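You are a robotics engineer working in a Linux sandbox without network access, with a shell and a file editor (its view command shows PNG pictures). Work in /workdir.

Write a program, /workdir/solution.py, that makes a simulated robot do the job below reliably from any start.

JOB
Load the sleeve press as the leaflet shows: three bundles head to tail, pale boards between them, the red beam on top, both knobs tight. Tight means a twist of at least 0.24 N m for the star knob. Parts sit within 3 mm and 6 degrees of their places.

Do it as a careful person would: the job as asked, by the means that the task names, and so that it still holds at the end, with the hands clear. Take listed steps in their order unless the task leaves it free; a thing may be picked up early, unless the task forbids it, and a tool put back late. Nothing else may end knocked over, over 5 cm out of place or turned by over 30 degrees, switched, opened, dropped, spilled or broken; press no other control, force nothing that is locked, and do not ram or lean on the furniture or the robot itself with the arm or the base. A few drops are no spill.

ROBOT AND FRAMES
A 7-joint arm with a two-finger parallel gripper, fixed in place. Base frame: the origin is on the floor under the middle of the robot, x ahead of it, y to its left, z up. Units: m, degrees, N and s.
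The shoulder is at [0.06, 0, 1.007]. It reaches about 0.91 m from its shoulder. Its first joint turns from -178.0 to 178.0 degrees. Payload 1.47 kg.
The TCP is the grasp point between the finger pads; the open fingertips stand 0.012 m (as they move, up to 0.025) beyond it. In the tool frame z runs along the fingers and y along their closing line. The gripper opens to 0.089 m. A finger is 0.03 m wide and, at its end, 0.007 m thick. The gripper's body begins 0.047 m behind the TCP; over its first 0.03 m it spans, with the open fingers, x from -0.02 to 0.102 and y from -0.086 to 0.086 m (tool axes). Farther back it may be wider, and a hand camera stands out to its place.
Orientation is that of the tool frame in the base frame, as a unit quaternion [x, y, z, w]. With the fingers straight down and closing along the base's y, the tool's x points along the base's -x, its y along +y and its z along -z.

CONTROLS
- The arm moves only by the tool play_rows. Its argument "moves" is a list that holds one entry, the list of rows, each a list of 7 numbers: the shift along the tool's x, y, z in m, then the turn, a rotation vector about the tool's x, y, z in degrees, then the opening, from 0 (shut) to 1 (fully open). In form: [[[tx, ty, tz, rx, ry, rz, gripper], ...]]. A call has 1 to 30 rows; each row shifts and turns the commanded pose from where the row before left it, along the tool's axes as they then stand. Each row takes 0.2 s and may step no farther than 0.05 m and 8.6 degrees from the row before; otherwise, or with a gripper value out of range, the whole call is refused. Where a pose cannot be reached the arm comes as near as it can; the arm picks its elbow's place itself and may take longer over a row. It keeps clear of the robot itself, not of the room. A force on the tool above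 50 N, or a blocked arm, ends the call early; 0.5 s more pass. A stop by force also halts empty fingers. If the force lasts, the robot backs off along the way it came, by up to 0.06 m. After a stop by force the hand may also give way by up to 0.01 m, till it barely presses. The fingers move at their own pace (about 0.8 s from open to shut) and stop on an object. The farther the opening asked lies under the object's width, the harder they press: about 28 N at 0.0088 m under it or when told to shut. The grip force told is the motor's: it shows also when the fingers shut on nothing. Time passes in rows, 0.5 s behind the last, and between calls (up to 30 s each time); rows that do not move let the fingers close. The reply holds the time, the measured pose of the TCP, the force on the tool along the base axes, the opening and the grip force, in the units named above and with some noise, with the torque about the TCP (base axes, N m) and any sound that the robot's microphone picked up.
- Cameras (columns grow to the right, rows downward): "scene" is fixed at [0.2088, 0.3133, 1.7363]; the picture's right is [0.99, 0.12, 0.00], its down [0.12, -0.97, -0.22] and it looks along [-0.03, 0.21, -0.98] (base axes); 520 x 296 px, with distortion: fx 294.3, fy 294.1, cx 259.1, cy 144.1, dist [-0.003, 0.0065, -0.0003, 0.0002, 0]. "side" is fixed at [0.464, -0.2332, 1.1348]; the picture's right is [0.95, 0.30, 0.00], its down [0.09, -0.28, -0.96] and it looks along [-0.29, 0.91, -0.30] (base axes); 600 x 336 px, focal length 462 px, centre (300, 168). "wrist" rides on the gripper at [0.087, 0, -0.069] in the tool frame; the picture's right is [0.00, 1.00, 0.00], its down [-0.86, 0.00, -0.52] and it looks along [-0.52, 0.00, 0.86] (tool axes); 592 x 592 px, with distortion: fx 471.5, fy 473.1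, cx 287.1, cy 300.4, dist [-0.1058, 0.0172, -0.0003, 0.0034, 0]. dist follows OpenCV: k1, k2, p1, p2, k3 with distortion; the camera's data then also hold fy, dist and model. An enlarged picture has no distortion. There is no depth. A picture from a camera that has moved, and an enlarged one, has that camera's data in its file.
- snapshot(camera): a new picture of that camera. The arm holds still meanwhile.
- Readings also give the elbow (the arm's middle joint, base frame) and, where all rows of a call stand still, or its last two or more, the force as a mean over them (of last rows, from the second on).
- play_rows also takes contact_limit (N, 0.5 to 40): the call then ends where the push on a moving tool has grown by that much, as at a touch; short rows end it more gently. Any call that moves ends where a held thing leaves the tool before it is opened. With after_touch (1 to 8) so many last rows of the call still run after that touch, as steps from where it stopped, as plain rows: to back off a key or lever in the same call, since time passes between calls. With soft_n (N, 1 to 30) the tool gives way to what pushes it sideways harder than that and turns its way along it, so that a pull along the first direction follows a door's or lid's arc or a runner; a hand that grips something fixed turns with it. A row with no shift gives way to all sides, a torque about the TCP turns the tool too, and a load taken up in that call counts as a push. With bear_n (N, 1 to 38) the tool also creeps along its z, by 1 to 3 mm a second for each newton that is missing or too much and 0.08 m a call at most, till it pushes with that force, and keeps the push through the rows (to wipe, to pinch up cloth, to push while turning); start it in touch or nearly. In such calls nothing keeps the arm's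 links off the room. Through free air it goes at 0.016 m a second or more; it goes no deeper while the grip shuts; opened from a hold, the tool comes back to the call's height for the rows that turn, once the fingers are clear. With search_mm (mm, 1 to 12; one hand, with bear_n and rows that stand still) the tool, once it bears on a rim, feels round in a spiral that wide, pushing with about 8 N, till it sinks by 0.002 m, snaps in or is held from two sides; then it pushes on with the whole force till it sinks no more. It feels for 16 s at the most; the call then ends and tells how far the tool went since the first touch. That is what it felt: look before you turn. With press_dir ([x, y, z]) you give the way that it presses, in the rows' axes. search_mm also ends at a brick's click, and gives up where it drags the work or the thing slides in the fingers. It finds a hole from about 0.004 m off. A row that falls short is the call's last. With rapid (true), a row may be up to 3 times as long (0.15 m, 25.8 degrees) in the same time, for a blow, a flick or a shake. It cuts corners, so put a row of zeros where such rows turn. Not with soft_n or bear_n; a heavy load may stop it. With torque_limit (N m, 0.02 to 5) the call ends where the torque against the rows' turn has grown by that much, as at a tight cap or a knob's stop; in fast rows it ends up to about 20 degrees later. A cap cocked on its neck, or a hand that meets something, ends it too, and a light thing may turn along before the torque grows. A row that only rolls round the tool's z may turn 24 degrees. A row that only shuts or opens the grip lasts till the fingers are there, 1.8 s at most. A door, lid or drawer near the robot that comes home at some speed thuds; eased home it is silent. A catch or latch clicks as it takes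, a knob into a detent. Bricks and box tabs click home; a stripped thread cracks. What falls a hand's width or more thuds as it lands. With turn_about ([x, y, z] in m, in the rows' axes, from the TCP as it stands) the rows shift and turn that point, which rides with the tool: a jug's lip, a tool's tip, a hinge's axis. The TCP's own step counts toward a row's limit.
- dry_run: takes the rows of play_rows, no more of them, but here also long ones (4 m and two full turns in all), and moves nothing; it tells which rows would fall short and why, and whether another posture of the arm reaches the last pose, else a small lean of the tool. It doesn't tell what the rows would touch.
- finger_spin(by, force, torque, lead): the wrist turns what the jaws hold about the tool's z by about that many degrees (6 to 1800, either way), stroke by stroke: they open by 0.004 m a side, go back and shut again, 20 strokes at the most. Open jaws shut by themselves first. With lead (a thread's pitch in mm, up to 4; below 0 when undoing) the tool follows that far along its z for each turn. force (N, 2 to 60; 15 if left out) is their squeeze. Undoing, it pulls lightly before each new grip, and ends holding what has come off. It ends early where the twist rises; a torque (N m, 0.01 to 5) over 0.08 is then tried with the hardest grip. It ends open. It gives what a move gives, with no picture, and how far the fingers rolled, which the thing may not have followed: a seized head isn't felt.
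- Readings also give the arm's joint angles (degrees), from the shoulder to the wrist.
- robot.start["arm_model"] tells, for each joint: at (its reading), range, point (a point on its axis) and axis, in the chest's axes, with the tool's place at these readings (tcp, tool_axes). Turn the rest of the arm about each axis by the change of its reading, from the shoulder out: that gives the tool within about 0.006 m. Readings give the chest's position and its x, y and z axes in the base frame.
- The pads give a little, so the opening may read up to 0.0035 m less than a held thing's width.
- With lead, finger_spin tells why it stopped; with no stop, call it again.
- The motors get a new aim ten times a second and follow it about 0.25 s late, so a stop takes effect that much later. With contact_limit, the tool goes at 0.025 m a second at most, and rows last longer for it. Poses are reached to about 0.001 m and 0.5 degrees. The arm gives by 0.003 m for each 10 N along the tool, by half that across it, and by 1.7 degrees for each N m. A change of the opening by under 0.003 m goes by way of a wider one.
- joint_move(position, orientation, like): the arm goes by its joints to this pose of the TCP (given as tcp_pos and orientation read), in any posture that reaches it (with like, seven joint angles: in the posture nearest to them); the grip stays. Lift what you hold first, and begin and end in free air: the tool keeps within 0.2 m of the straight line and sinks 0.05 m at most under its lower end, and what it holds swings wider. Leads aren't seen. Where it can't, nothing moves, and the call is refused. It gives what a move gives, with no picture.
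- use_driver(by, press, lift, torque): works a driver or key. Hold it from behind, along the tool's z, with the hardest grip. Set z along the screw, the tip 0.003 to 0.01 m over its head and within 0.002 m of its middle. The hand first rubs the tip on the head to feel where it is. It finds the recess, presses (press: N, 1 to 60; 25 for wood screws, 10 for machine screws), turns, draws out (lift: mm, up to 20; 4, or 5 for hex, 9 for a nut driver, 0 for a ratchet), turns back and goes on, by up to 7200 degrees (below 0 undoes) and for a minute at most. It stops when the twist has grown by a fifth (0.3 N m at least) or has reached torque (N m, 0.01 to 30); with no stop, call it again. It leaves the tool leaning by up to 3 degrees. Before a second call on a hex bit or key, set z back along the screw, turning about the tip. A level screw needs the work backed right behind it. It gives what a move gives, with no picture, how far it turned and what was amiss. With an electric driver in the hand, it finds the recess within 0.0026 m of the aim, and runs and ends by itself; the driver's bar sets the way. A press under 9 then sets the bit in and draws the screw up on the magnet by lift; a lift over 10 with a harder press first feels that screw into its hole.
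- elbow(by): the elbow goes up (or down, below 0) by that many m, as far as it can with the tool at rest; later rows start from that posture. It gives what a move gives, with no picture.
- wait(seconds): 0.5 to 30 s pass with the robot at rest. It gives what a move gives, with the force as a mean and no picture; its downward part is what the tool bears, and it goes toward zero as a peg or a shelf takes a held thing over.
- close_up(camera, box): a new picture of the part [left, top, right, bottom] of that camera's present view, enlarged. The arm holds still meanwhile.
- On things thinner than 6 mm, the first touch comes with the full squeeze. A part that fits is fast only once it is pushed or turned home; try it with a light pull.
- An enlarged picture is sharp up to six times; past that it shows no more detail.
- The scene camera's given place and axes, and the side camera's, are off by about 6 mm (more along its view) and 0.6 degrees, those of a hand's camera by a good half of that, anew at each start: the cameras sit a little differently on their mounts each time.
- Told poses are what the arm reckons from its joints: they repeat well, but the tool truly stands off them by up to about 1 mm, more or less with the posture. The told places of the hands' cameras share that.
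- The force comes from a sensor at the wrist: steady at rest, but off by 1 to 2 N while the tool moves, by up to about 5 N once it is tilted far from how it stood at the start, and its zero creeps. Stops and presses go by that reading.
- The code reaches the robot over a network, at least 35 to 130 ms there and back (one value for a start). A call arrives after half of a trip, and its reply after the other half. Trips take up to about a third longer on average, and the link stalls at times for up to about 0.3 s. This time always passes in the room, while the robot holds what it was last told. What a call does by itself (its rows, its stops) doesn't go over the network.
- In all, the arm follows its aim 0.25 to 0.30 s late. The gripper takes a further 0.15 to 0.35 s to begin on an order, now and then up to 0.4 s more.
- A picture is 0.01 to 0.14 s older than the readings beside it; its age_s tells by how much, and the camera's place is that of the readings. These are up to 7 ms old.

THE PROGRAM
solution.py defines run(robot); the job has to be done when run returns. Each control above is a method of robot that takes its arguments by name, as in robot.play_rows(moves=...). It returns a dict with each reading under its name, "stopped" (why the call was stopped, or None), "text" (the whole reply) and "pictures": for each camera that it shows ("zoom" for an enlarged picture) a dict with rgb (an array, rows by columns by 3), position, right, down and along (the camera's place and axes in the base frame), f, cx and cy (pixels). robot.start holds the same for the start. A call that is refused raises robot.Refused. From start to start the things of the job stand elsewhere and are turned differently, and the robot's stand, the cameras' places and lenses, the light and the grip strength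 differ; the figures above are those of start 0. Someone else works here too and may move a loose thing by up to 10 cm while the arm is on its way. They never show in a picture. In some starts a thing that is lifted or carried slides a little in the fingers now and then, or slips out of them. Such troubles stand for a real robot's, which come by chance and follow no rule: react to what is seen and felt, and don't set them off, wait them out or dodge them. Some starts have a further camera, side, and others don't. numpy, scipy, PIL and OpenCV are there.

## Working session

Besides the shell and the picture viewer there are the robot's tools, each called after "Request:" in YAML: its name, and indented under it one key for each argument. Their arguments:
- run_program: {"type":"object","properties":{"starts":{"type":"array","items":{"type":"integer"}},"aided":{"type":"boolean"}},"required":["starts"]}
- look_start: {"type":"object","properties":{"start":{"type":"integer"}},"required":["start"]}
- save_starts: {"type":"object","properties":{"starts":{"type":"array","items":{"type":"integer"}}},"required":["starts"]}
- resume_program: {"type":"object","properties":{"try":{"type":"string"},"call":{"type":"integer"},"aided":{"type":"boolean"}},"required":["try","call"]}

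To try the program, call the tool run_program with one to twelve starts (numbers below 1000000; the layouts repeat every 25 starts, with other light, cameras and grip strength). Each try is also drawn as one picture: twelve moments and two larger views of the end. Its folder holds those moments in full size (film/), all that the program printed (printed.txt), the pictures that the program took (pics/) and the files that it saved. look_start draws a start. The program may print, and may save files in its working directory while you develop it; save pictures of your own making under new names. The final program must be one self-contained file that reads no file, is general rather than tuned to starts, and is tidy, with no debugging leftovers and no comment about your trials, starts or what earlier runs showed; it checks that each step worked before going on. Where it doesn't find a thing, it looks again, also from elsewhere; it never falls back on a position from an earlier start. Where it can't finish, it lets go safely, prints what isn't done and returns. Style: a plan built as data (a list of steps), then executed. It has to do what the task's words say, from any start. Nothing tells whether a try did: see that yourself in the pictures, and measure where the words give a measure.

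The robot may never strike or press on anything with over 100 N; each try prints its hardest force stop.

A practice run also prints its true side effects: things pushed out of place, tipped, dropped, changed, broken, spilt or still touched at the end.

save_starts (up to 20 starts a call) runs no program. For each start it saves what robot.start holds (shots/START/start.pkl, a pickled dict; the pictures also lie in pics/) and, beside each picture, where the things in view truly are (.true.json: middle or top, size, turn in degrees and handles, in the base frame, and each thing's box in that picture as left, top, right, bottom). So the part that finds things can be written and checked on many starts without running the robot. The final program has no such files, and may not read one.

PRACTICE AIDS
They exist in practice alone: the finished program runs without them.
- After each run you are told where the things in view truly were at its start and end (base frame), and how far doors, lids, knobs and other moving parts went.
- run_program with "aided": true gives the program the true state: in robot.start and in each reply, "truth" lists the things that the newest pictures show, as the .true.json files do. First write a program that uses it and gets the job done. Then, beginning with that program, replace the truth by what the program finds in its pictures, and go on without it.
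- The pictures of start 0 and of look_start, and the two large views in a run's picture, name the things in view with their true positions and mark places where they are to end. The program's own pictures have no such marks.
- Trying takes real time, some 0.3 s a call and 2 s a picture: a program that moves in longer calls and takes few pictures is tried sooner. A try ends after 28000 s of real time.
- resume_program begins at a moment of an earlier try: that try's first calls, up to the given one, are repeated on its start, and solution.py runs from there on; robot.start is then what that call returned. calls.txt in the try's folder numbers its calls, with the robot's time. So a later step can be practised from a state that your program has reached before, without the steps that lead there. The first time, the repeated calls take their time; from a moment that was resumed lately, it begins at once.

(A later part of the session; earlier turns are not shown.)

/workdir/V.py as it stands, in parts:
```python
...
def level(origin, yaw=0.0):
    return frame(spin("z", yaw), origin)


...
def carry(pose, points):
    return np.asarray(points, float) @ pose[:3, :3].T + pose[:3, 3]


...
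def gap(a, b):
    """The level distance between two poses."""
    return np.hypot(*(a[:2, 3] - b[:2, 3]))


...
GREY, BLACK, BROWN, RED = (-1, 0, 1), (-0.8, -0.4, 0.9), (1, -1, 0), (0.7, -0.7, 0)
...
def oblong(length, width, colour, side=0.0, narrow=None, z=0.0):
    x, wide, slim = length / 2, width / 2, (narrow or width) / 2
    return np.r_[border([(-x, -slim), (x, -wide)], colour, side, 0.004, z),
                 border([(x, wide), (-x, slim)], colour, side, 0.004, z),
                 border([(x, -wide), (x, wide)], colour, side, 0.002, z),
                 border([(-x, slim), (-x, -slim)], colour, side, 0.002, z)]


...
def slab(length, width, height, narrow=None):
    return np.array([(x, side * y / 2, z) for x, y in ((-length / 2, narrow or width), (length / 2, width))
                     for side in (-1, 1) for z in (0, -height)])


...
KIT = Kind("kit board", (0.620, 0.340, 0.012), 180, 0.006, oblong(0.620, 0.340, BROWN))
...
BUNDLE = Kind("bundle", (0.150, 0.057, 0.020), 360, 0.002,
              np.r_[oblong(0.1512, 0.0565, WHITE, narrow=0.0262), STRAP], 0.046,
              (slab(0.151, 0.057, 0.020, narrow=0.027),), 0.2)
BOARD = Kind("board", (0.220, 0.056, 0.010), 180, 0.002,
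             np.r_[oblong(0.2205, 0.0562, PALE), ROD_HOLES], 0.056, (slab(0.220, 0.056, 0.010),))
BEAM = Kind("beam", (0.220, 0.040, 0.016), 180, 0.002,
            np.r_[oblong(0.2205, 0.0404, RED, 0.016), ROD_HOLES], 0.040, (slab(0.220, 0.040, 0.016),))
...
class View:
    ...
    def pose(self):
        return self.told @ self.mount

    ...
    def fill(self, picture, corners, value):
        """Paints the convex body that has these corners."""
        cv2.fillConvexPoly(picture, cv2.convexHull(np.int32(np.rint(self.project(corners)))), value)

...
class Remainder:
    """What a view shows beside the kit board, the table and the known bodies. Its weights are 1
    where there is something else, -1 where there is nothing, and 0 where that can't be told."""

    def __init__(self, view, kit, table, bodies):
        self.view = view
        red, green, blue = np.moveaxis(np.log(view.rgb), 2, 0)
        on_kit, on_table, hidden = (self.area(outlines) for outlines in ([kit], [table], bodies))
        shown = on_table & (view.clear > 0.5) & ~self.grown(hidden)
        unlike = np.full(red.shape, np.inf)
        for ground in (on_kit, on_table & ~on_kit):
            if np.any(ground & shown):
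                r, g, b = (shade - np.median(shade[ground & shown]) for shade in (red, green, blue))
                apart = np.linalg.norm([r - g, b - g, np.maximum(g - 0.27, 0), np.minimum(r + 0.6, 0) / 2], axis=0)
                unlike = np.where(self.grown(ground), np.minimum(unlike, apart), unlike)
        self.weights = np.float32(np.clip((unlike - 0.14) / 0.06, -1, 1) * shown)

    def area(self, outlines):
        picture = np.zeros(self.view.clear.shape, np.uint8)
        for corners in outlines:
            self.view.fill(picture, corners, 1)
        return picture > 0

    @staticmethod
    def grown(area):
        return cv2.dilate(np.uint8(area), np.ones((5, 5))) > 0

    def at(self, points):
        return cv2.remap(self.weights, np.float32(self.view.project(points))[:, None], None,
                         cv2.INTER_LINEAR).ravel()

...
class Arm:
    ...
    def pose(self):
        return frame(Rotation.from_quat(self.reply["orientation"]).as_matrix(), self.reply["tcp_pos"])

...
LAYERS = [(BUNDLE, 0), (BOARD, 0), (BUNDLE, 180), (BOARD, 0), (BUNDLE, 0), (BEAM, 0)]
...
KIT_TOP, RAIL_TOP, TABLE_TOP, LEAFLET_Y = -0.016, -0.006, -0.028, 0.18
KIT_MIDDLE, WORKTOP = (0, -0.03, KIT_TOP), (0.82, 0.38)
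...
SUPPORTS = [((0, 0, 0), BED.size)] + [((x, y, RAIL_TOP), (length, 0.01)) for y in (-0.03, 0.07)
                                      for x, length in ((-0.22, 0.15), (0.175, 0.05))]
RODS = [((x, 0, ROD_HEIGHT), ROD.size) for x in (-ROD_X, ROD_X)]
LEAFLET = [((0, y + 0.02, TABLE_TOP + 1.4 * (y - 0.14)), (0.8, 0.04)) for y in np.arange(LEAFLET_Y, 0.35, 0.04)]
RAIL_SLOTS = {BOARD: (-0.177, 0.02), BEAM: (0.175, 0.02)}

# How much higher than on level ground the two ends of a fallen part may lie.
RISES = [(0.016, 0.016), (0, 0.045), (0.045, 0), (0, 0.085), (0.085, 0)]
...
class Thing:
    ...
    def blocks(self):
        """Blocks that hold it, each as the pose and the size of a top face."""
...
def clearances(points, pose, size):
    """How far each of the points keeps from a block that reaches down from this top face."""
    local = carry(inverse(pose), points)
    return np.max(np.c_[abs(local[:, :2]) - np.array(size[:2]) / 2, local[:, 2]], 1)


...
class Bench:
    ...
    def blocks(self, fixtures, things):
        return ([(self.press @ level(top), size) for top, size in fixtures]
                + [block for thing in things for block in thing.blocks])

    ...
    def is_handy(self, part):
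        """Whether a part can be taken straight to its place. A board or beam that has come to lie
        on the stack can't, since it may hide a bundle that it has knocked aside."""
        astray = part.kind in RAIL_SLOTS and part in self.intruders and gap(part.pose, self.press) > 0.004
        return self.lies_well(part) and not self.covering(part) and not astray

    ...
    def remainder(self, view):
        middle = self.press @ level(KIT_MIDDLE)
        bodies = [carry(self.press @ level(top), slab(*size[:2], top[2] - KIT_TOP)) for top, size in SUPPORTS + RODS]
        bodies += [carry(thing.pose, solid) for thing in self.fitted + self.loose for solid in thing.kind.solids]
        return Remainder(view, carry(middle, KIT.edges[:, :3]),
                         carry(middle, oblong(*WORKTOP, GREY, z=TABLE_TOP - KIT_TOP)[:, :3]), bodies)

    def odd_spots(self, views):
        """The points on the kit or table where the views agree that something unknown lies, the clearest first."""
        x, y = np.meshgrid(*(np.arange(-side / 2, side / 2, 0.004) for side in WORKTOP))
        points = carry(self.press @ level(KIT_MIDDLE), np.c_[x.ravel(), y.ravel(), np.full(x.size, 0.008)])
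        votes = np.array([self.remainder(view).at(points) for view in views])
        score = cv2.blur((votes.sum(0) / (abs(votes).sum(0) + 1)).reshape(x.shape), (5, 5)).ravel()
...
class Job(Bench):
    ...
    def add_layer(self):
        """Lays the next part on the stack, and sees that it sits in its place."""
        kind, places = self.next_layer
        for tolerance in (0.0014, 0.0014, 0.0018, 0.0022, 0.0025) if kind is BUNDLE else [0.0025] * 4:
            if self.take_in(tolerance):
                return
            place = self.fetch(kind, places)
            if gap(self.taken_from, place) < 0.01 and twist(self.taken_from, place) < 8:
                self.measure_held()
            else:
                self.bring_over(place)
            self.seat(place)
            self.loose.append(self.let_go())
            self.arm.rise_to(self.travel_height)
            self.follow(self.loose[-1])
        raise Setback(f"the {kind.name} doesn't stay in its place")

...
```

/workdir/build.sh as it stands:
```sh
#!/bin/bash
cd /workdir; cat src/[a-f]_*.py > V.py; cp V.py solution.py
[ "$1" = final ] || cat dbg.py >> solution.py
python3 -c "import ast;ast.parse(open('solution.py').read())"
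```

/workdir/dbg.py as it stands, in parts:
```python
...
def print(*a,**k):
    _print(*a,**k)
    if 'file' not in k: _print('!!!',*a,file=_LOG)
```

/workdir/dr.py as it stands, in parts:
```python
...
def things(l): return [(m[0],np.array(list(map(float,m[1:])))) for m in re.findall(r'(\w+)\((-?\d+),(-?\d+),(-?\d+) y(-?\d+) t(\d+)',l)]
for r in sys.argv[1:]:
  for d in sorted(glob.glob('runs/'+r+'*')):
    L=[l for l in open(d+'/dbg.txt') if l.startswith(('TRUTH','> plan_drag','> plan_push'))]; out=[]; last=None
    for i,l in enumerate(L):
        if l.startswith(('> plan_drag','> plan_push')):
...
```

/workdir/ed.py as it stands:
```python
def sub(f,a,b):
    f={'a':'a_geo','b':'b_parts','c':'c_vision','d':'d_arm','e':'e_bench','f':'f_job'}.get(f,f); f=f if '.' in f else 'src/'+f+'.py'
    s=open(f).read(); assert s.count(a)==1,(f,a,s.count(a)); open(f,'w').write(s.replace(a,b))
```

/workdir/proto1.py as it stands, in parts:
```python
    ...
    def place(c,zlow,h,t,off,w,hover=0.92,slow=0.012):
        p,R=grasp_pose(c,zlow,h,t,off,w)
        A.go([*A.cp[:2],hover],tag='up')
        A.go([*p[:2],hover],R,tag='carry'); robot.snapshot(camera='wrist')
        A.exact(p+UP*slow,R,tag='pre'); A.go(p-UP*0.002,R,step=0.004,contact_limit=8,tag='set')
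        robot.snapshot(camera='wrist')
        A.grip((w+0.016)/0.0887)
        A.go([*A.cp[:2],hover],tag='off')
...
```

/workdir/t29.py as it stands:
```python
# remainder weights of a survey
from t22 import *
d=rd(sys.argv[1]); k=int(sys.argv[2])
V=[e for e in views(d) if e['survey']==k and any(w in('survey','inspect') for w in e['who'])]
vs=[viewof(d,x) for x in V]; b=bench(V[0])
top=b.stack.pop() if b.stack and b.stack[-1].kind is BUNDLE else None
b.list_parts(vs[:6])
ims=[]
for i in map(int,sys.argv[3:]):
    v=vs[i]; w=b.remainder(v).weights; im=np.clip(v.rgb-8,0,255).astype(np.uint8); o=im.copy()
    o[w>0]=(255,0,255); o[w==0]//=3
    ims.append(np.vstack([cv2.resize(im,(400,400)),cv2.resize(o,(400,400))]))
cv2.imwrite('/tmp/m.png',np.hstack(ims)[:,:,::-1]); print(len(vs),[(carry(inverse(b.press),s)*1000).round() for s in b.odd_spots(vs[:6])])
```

```bash
cd /workdir && cat > /tmp/e1.py <<'EOF'
from ed import sub
sub('c','''    """What a view shows beside the kit board, the table and the known bodies. Its weights are 1
    where there is something else, -1 where there is nothing, and 0 where that can't be told."""

    def __init__(self, view, kit, table, bodies):
        self.view = view
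        red, green, blue = np.moveaxis(np.log(view.rgb), 2, 0)
        on_kit, on_table, hidden = (self.area(outlines) for outlines in ([kit], [table], bodies))
        shown = on_table & (view.clear > 0.5) & ~self.grown(hidden)
        unlike = np.full(red.shape, np.inf)
        for ground in (on_kit, on_table & ~on_kit):
            if np.any(ground & shown):
                r, g, b = (shade - np.median(shade[ground & shown]) for shade in (red, green, blue))
                apart = np.linalg.norm([r - g, b - g, np.maximum(g - 0.27, 0), np.minimum(r + 0.6, 0) / 2], axis=0)
                unlike = np.where(self.grown(ground), np.minimum(unlike, apart), unlike)
        self.weights = np.float32(np.clip((unlike - 0.14) / 0.06, -1, 1) * shown)

    def area(self, outlines):
        picture = np.zeros(self.view.clear.shape, np.uint8)
        for corners in outlines:
            self.view.fill(picture, corners, 1)
        return picture > 0
''','''    """What a view shows on grounds of one colour each. These are given from the lowest up, each with
    its corners and the known bodies that stand on it. The weights are 1 where there is something
    else, -1 where there is nothing, and 0 where that can't be told."""

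    def __init__(self, view, grounds):
        self.view = view
        red, green, blue = np.moveaxis(np.log(view.rgb), 2, 0)
        numbers = np.zeros(red.shape, np.uint8)
        for number, (corners, bodies) in enumerate(grounds, 1):
            view.fill(numbers, corners, number)
            for body in bodies:
                view.fill(numbers, body, 0)
        shown = (view.clear > 0.5) & ~self.grown(numbers == 0)
        unlike = np.full(red.shape, np.inf)
        for ground in (numbers == number for number in np.unique(numbers[shown])):
            r, g, b = (shade - np.median(shade[ground & shown]) for shade in (red, green, blue))
            apart = np.linalg.norm([r - g, b - g, np.maximum(g - 0.27, 0), np.minimum(r + 0.6, 0) / 2], axis=0)
            unlike = np.where(self.grown(ground), np.minimum(unlike, apart), unlike)
        self.weights = np.float32(np.clip((unlike - 0.14) / 0.06, -1, 1) * shown)
''')
sub('e','''        middle = self.press @ level(KIT_MIDDLE)
        bodies = [carry(self.press @ level(top), slab(*size[:2], top[2] - KIT_TOP)) for top, size in SUPPORTS + RODS]
        bodies += [carry(thing.pose, solid) for thing in self.fitted + self.loose for solid in thing.kind.solids]
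        return Remainder(view, carry(middle, KIT.edges[:, :3]),
                         carry(middle, oblong(*WORKTOP, GREY, z=TABLE_TOP - KIT_TOP)[:, :3]), bodies)

    def odd_spots(self, views):
        """The points on the kit or table where the views agree that something unknown lies, the clearest first."""
        x, y = np.meshgrid(*(np.arange(-side / 2, side / 2, 0.004) for side in WORKTOP))
        points = carry(self.press @ level(KIT_MIDDLE), np.c_[x.ravel(), y.ravel(), np.full(x.size, 0.008)])
''','''        """What the view shows on the table, the kit and the fitted beam, beside the known things."""
        middle = self.press @ level(KIT_MIDDLE)
        bodies = [carry(self.press @ level(top), slab(*size[:2], top[2] - KIT_TOP)) for top, size in SUPPORTS + RODS]
        bodies += [carry(thing.pose, solid) for thing in self.fitted + self.loose for solid in thing.kind.solids]
        grounds = [(carry(middle, oblong(*WORKTOP, GREY, z=TABLE_TOP - KIT_TOP)[:, :3]), []),
                   (carry(middle, KIT.edges[:, :3]), bodies)]
        for beam in self.stack[len(LAYERS) - 1:]:
            top = beam.pose[2, 3]
            grounds.append((beam.top(), [np.maximum(body, (-np.inf, -np.inf, top)) for body in bodies
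                                         if body[:, 2].max() > top + 0.004]))
        return Remainder(view, grounds)

    def odd_spots(self, views):
        """The points where the views agree that something unknown lies, the clearest first."""
        x, y = np.meshgrid(*(np.arange(-side / 2, side / 2, 0.004) for side in WORKTOP))
        points = carry(self.press @ level(KIT_MIDDLE), np.c_[x.ravel(), y.ravel(), np.full(x.size, 0.008)])
        for block in self.blocks([], self.stack[len(LAYERS) - 1:]):
            points[clearances(points, *block) < 0, 2] += self.stack_height - KIT_TOP
''')
sub('f','''        """Lays the next part on the stack, and sees that it sits in its place."""
        kind, places = self.next_layer
        for tolerance in (0.0014, 0.0014, 0.0018, 0.0022, 0.0025) if kind is BUNDLE else [0.0025] * 4:''',
'''        """Lays the next part on the stack, and sees that it sits in its place. A part with holes need
        only be seen to lie on the rods, which hold it there."""
        kind, places = self.next_layer
        for tolerance in (0.0014, 0.0014, 0.0018, 0.0022, 0.0025) if kind is BUNDLE else [ON_RODS] * 4:''')
sub('e','gap(part.pose, self.press) > 0.004','gap(part.pose, self.press) > ON_RODS')
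sub('e','''RAIL_SLOTS = {BOARD: (-0.177, 0.02), BEAM: (0.175, 0.02)}
''','''RAIL_SLOTS = {BOARD: (-0.177, 0.02), BEAM: (0.175, 0.02)}
ON_RODS = 0.004           # a board or beam that lies on the stack this near its middle is on the rods
''')
EOF
PYTHONPATH=. python3 /tmp/e1.py && ./build.sh && cat t19.py | head -50; grep -nE 'DROP|FOUND' runs/035_start1001/dbg.txt | cut -c1-200 | cat -n | head -30
```

```text
from t15 import *
import sys
def bench(e):
    b=Bench(); b.press=e['press']
    b.stack=[Thing(KINDS[k],p) for k,p in e.get('stack',[])]; b.knobs={s:Thing(KNOB,p) for s,p in e.get('knobs',{}).items()}
    return b
def report(b,T):
    out=[]; used=[]
    for p in b.loose:
        c=centre(p.kind,p.pose,b.press); t=min((t for t in T if t[0]==p.kind.name),key=lambda t:np.linalg.norm(t[1]-c),default=None)
        if t is None or np.linalg.norm(t[1]-c)>15: out.append(f"FALSE {p.kind.name}({c[0]:.0f},{c[1]:.0f},{c[2]:.0f})"); continue
        used.append(id(t)); out.append(f"{p.kind.name[:2]} e{np.linalg.norm(t[1]-c):.1f}"+(f" t{t[3]}/{slant_of(p.pose):.0f}" if t[3] or slant_of(p.pose)>.01 else '')+('' if b.lies_flat(p) else '^'))
    return ' | '.join(out)+' MISSING '*bool(b.missing)+' '.join(st(t) for t in T if id(t) not in used and KINDS[t[0]] in b.missing and np.hypot(*t[1][:2])>5)
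if __name__=='__main__':
  for d in sorted(glob.glob('runs/028*')):
    V=views(d); e=V[-1]
    W=V[-9:-3]; vs=[viewof(d,x) for x in W]; b=bench(e); t0=time.time(); b.list_parts(vs)
    print('     drop ',report(b,truth_of(V[-9:])),[(carry(inverse(b.press),s)*1000).round().tolist() for s in b.odd_spots(vs)],'%.0fs'%(time.time()-t0))
     1	47:FOUND bundle(0,-148,-6 y-2 t0) bundle(-190,-148,-6 y3 t0) bundle(190,-148,-6 y4 t0) board(-177,20,-1 y-90 t0) board(-262,20,-1 y-90 t0) beam(175,20,2 y90 t0) knob(272,66,-6 y116 t0) knob(278,-37,-5
     2	68:DROP bundle 0.28 [-59.0 -49.8 156.6 | h-179.0 t12.8]
     3	85:FOUND bundle(0,-148,-6 y-2 t0) bundle(190,-148,-6 y4 t0) board(-177,21,-1 y-90 t0) board(-262,20,-1 y-90 t0) beam(176,20,2 y90 t0) knob(272,66,-5 y116 t0) knob(277,-37,-5 y124 t0) bundle(-137,-112,
     4	158:DROP board 0.84 [-20.7 0.4 157.3 | h180.0 t20.0]
     5	175:FOUND bundle(1,-148,-6 y-2 t0) board(-261,19,-1 y-90 t0) beam(176,20,2 y90 t0) knob(277,-37,-5 y124 t0) knob(272,66,-5 y115 t0) board(-39,51,17 y126 t16) bundle(-136,-112,2 y4 t23) stack 1
     6	209:FOUND bundle(0,-148,-6 y-2 t0) board(-262,20,-1 y-90 t0) board(220,-140,-11 y180 t0) beam(176,20,2 y90 t0) knob(278,-37,-5 y123 t0) knob(273,66,-5 y115 t0) bundle(-137,-111,2 y4 t23) stack 1
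     7	283:FOUND bundle(0,-148,-6 y-2 t0) bundle(-180,-140,-6 y-0 t0) board(-262,20,-1 y-90 t0) beam(175,20,2 y90 t0) knob(277,-37,-5 y124 t0) knob(272,66,-5 y116 t0) stack 2
     8	475:DROP knob 0.8 [-93.9 -0.3 156.7 | h128.0 t-0.0]
     9	492:FOUND knob(278,-37,-5 y124 t0) stack 6
    10	507:FOUND knob(277,-36,-5 y124 t0) stack 6
    11	602:FOUND stack 6
    12	618:FOUND stack 6
    13	635:FOUND stack 6
    14	650:FOUND stack 6
    15	668:FOUND stack 6
    16	683:FOUND stack 6
    17	700:FOUND stack 6
    18	717:FOUND stack 6
    19	734:FOUND stack 6
    20	749:FOUND stack 6
    21	768:FOUND stack 6
    22	783:FOUND stack 6
    23	800:FOUND stack 6
    24	817:FOUND stack 6
    25	834:FOUND stack 6
    26	849:FOUND stack 6
    27	868:FOUND stack 6
```

```bash
cd /workdir && python3 t22.py 035_start1001:1,2,5,6,7,8,9 2>&1 | cut -c1-240; python3 t29.py 035_start1001 5 0 3 5
```

```text
035_start1001 1 bu e0.7 | bu e0.7 | bu e0.6 | bo e0.4 | bo e0.5 | be e0.5 | kn e0.7 | kn e1.0 stack 0 9+0s
035_start1001 2 bu e0.6 | bu e0.6 | bo e1.0 | bo e0.5 | be e0.8 | kn e0.8 | kn e0.9 | bu e0.7 t24/23^ stack 0 47+0s
      shift bundle [-120 -100 26 h3 t7] off 19 [-199 -140 19 h180 t5] slant 0 S0.64 0.55 0s
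035_start1001 5 bu e0.8 | bu e1.2 | bo e0.5 | be e0.6 | kn e0.7 | kn e0.7 stack 2 5+0s
      spot [-74.  -8.  96.] [('knob', 10750, np.float32(0.96), [-69.0, -7.0, 107.0], 180)]
035_start1001 6 kn e1.0 | kn e2.0 t180/180^ stack 6 5+1s
      shift knob [-71 -7 125 h175 t-15] off -1 [-73 -127 13 h43 t60] slant 105 S0.63 0.54 2s
      spot [-74.  -8.  96.] [('knob', 7924, np.float64(0.97), [-70.0, -3.0, 110.0], 45)]
035_start1001 7 kn e0.9 | kn e6.8 t180/45^ stack 6 3+1s
      shift knob [-60 0 127 h-163 t30] off 0 [-63 -112 17 h133 t-15] slant 0 S0.55 0.55 3s
      spot [-62.  -8.  96.] [('knob', 6415, np.float64(0.82), [-62.0, -3.0, 110.0], 45)]
035_start1001 8 kn e10.5 t180/45^ stack 6 5+1s
      shift knob [-56 -1 128 h175 t15] off -3 [-55 -117 20 h133 t15] slant 45 S0.54 0.42 1s
      spot [-66.  -8.  96.] [('knob', 8937, np.float32(0.96), [-68.0, -8.0, 107.0], 180)]
035_start1001 9 kn e2.8 t180/180^ stack 6 5+1s
      drag knob None 7s
6 []
```

View /tmp/m.png

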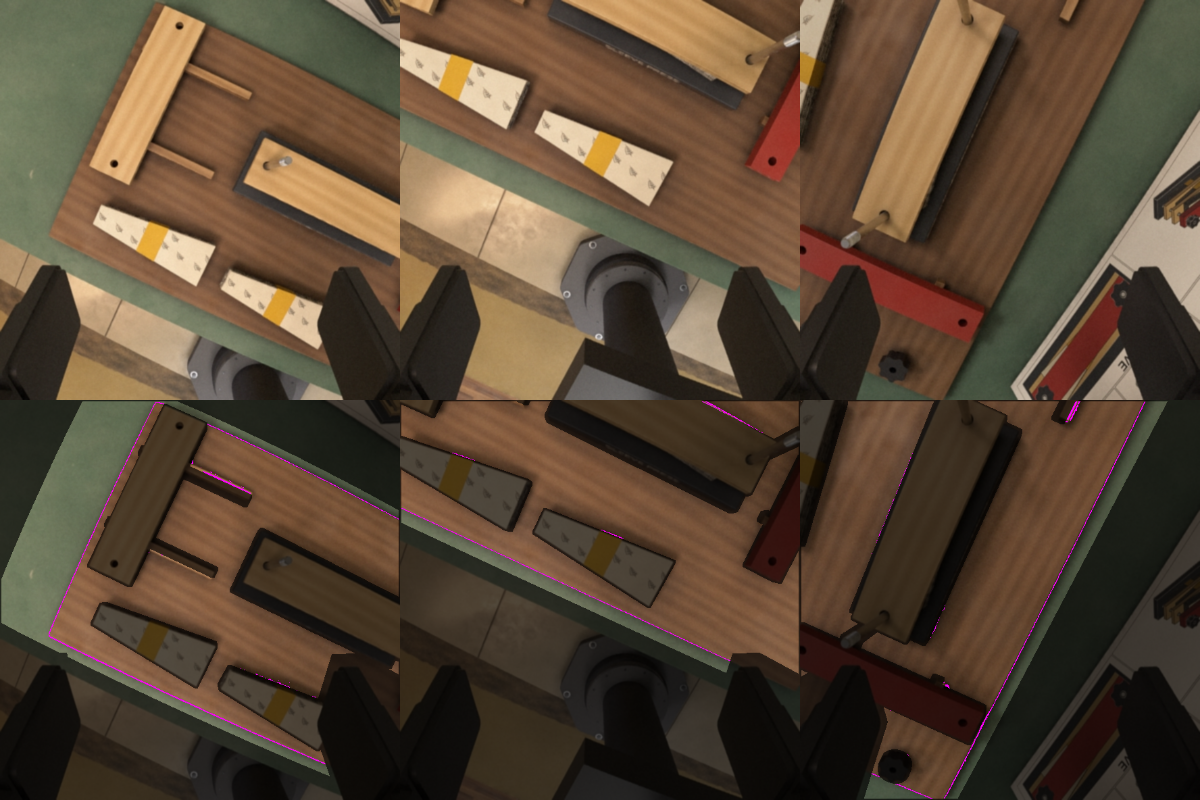

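```bash
cd /workdir && grep -nE 'DROP|TRUTH|FOUND|!!!|plan_shift|plan_push' runs/035_start1010/dbg.txt | awk '/DROP beam/{f=1} f' | cut -c1-330 | head -40; cat show.sh
```

```text
564:DROP beam 0.62 [-15.8 3.9 156.9 | h173.3 t7.7]
565:!!! lay the red beam: injected drop of the beam
581:TRUTH  beam(67,-6,100 y143 t90) board(-0,0,55 y0 t180) board(-2,0,25 y-180 t0) bundle(-1,2,70 y0 t0) bundle(0,-2,40 y-179 t0) bundle(0,1,10 y0 t0) knob(260,-31,-6 y0 t0) knob(260,55,-6 y0 t0)
582:FOUND knob(260,-30,-5 y58 t0) knob(260,55,-5 y58 t0) bundle(0,2,70 y-0 t0) beam(65,-8,99 y135 t13) stack 4
583:> plan_shift beam take [54.7 -2.7 124.3 | h-43.4 t29.4] off 6 open 9 put [175.0 14.4 29.5 | h90.0 t18.0] slant 0
584:> plan_shift beam take [54.7 -2.7 124.3 | h-43.4 t29.4] off 6 open 9 put [175.0 14.4 29.5 | h90.0 t18.0] slant 0
592:!!! lay the red beam: the fingers missed the beam
609:TRUTH  beam(66,-8,100 y136 t90) board(-2,0,25 y-180 t0) board(0,-1,55 y1 t180) bundle(0,-2,40 y-179 t0) bundle(0,1,10 y0 t0) bundle(0,1,70 y1 t0) knob(260,-31,-6 y0 t0) knob(260,55,-6 y0 t0)
610:FOUND bundle(1,1,70 y1 t0) knob(260,-29,-5 y58 t0) knob(260,55,-5 y58 t0) beam(-200,119,-21 y180 t4) stack 4
611:> plan_shift beam None
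612:> plan_push beam None
613:!!! lay the red beam: there is no way to get at the beam
628:TRUTH  beam(66,-8,100 y136 t90) board(-2,0,25 y-180 t0) board(0,-1,55 y1 t180) bundle(0,-2,40 y-179 t0) bundle(0,1,10 y0 t0) bundle(0,1,70 y1 t0) knob(260,-31,-6 y0 t0) knob(260,55,-6 y0 t0)
629:FOUND knob(260,55,-5 y58 t0) knob(260,-30,-5 y57 t0) stack 5
644:TRUTH  beam(66,-8,100 y136 t90) board(-2,0,25 y-180 t0) board(0,-1,55 y1 t180) bundle(0,-2,40 y-179 t0) bundle(0,1,10 y0 t0) bundle(0,1,70 y1 t0) knob(260,-31,-6 y0 t0) knob(260,55,-6 y0 t0)
645:FOUND knob(260,56,-5 y59 t0) knob(261,-30,-5 y58 t0) stack 5
646:!!! lay the red beam: no beam was found
663:TRUTH  beam(66,-8,100 y136 t90) board(-2,0,25 y-180 t0) board(0,-1,55 y1 t180) bundle(0,-2,40 y-179 t0) bundle(0,1,10 y0 t0) bundle(0,1,70 y1 t0) knob(260,-31,-6 y0 t0) knob(260,55,-6 y0 t0)
664:FOUND knob(260,-30,-5 y58 t0) knob(260,55,-5 y57 t0) beam(-200,119,-21 y180 t4) stack 5
665:> plan_shift beam None
666:> plan_push beam None
667:!!! lay the red beam: there is no way to get at the beam
684:TRUTH  beam(66,-8,100 y136 t90) board(-2,0,25 y-180 t0) board(0,-1,55 y1 t180) bundle(0,-2,40 y-179 t0) bundle(0,1,10 y0 t0) bundle(0,1,70 y1 t0) knob(260,-31,-6 y0 t0) knob(260,55,-6 y0 t0)
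685:FOUND knob(260,-29,-5 y58 t0) knob(260,56,-5 y58 t0) stack 5
700:TRUTH  beam(66,-8,100 y136 t90) board(-2,0,25 y-180 t0) board(0,-1,55 y1 t180) bundle(0,-2,40 y-179 t0) bundle(0,1,10 y0 t0) bundle(0,1,70 y1 t0) knob(260,-31,-6 y0 t0) knob(260,55,-6 y0 t0)
701:FOUND knob(260,56,-5 y59 t0) knob(261,-30,-5 y59 t0) stack 5
702:!!! lay the red beam: no beam was found
719:TRUTH  beam(66,-8,100 y136 t90) board(-2,0,25 y-180 t0) board(0,-1,55 y1 t180) bundle(0,-2,40 y-179 t0) bundle(0,1,10 y0 t0) bundle(0,1,70 y1 t0) knob(260,-31,-6 y0 t0) knob(260,55,-6 y0 t0)
720:FOUND knob(260,-29,-5 y58 t0) knob(260,56,-5 y58 t0) stack 5
736:TRUTH  beam(66,-8,100 y136 t90) board(-2,0,25 y-180 t0) board(0,-1,55 y1 t180) bundle(0,-2,40 y-179 t0) bundle(0,1,10 y0 t0) bundle(0,1,70 y1 t0) knob(260,-31,-6 y0 t0) knob(260,55,-6 y0 t0)
737:FOUND knob(260,55,-5 y59 t0) knob(260,-29,-5 y57 t0) stack 5
738:!!! lay the red beam: no beam was found
754:TRUTH  beam(66,-8,100 y136 t90) board(-2,0,25 y-180 t0) board(0,-1,55 y1 t180) bundle(0,-2,40 y-179 t0) bundle(0,1,10 y0 t0) bundle(0,1,70 y1 t0) knob(260,-31,-6 y0 t0) knob(260,55,-6 y0 t0)
755:FOUND knob(260,55,-5 y58 t0) knob(261,-30,-5 y58 t0) stack 5
772:TRUTH  beam(66,-8,100 y136 t90) board(-2,0,25 y-180 t0) board(0,-1,55 y1 t180) bundle(0,-2,40 y-179 t0) bundle(0,1,10 y0 t0) bundle(0,1,70 y1 t0) knob(260,-31,-6 y0 t0) knob(260,55,-6 y0 t0)
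773:FOUND knob(260,55,-5 y59 t0) knob(260,-30,-5 y58 t0) stack 5
774:!!! lay the red beam: no beam was found
791:TRUTH  beam(66,-8,100 y136 t90) board(-2,0,25 y-180 t0) board(0,-1,55 y1 t180) bundle(0,-2,40 y-179 t0) bundle(0,1,10 y0 t0) bundle(0,1,70 y1 t0) knob(260,-31,-6 y0 t0) knob(260,55,-6 y0 t0)
792:FOUND knob(260,55,-5 y59 t0) knob(260,-30,-5 y58 t0) stack 5
808:TRUTH  beam(66,-8,100 y136 t90) board(-2,0,25 y-180 t0) board(0,-1,55 y1 t180) bundle(0,-2,40 y-179 t0) bundle(0,1,10 y0 t0) bundle(0,1,70 y1 t0) knob(260,-31,-6 y0 t0) knob(260,55,-6 y0 t0)
#!/bin/bash
# show.sh RUN from to [width] : compact log lines
d=$(ls -d runs/$1*|head -1)
sed -n "$2,$3p" $d/dbg.txt | grep -v ' snapshot ' | sed -e 's/ J\[[^]]*\]//; s/ S0\.[0-9]*//; s/move<travel<travel/trav/; s/the force on the tool changed by as much as was asked; the calls* ends* here/TOUCH/' | cut -c1-${4:-170}
```

```bash
cd /workdir && grep -nE 'DROP|!!!|plan_shift|plan_push' runs/035_start1011/dbg.txt | cut -c1-200 | head -60; cat runs/035_start1011/printed.txt | tail -5
```

```text
105:DROP board 0.83 [-20.4 0.4 157.2 | h179.9 t20.3]
106:!!! lay the first board: injected drop of the board
125:> plan_shift board take [-72.2 60.7 32.3 | h136.1 t-7.8] off 24 open 16 put [-177.0 43.6 19.2 | h90.0 t5.0] slant 0
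126:> plan_shift board take [-72.2 60.7 32.3 | h136.1 t-7.8] off 24 open 16 put [-177.0 43.6 19.2 | h90.0 t5.0] slant 0
218:DROP bundle 0.35 [-0.2 -76.9 156.9 | h85.6 t12.9]
219:!!! lay the second bundle, wide end to the left: injected drop of the bundle
236:> plan_shift bundle take [1.7 -96.4 35.5 | h65.5 t23.1] off -2 open 16 put [1.5 -115.0 12.5 | h180.0 t5.0] slant 0
237:> plan_shift bundle take [1.7 -96.4 35.5 | h65.5 t23.1] off -2 open 16 put [1.5 -115.0 12.5 | h180.0 t5.0] slant 0
333:DROP board 0.55 [-57.9 5.6 157.2 | h166.2 t20.0]
334:!!! lay the second board: injected drop of the board
409:DROP bundle 0.34 [46.5 -33.4 157.0 | h-179.0 t13.1]
410:!!! lay the third bundle, wide end to the right: injected drop of the bundle
430:> plan_shift bundle take [114.9 -91.9 29.6 | h179.9 t-8.4] off 2 open 9 put [121.5 -140.0 12.5 | h180.0 t5.0] slant 0
431:> plan_shift bundle take [114.9 -91.9 29.6 | h179.9 t-8.4] off 2 open 9 put [121.5 -140.0 12.5 | h180.0 t5.0] slant 0
530:DROP beam 0.26 [63.9 24.6 157.1 | h138.3 t8.0]
531:!!! lay the red beam: injected drop of the beam
548:> plan_shift beam take [157.9 -2.3 29.6 | h110.9 t1.4] off -22 open 9 put [175.0 -1.6 27.2 | h90.0 t5.0] slant 0
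549:> plan_shift beam take [157.9 -2.3 29.6 | h110.9 t1.4] off -22 open 9 put [175.0 -1.6 27.2 | h90.0 t5.0] slant 0
646:DROP knob 0.45 [-5.3 -7.6 156.6 | h116.3 t0.2]
647:!!! set a knob on the left rod: injected drop of the knob
710:> plan_shift knob take [353.5 32.2 2.2 | h47.5 t-30.0] off -0 open 20 put [233.3 -113.5 10.3 | h-173.7 t60.0] slant 0
711:> plan_shift knob take [353.5 32.2 2.2 | h47.5 t-30.0] off -0 open 20 put [233.3 -113.5 10.3 | h-173.7 t60.0] slant 0
767:DROP knob 0.58 [93.7 -0.3 169.6 | h108.8 t-0.3]
768:!!! set a knob on the right rod: injected drop of the knob
794:> plan_shift knob take [136.3 -69.5 14.4 | h130.0 t30.0] off -4 open 20 put [132.6 -117.4 18.4 | h17.9 t30.0] slant 180
795:> plan_shift knob take [136.3 -69.5 14.4 | h130.0 t30.0] off -4 open 20 put [132.6 -117.4 18.4 | h17.9 t30.0] slant 180
836:> plan_shift knob take [140.9 -113.3 12.8 | h82.5 t-15.0] off 2 open 20 put [123.6 -120.3 13.3 | h17.9 t60.0] slant 105
837:> plan_shift knob take [140.9 -113.3 12.8 | h82.5 t-15.0] off 2 open 20 put [123.6 -120.3 13.3 | h17.9 t60.0] slant 105
905:!!! The press is loaded and both knobs are tight.
lay the third bundle, wide end to the right: injected drop of the bundle
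lay the red beam: injected drop of the beam
set a knob on the left rod: injected drop of the knob
set a knob on the right rod: injected drop of the knob
The press is loaded and both knobs are tight.
```

```bash
cd /workdir && cat > /tmp/e2.py <<'EOF'
from ed import sub
sub('f','''        except Setback as setback:
            print(f"{name}: {setback}")
''','''        except Setback as setback:
            print(f"{name}: {setback}")
        except (ValueError, cv2.error) as error:
            print(f"{name}: a measurement couldn't be evaluated ({error})")
''')
EOF
PYTHONPATH=. python3 /tmp/e2.py && ./build.sh && awk 'length>120' V.py; python3 -m pyflakes V.py 2>&1 | head
```

```text
python3.13: No module named pyflakes
```

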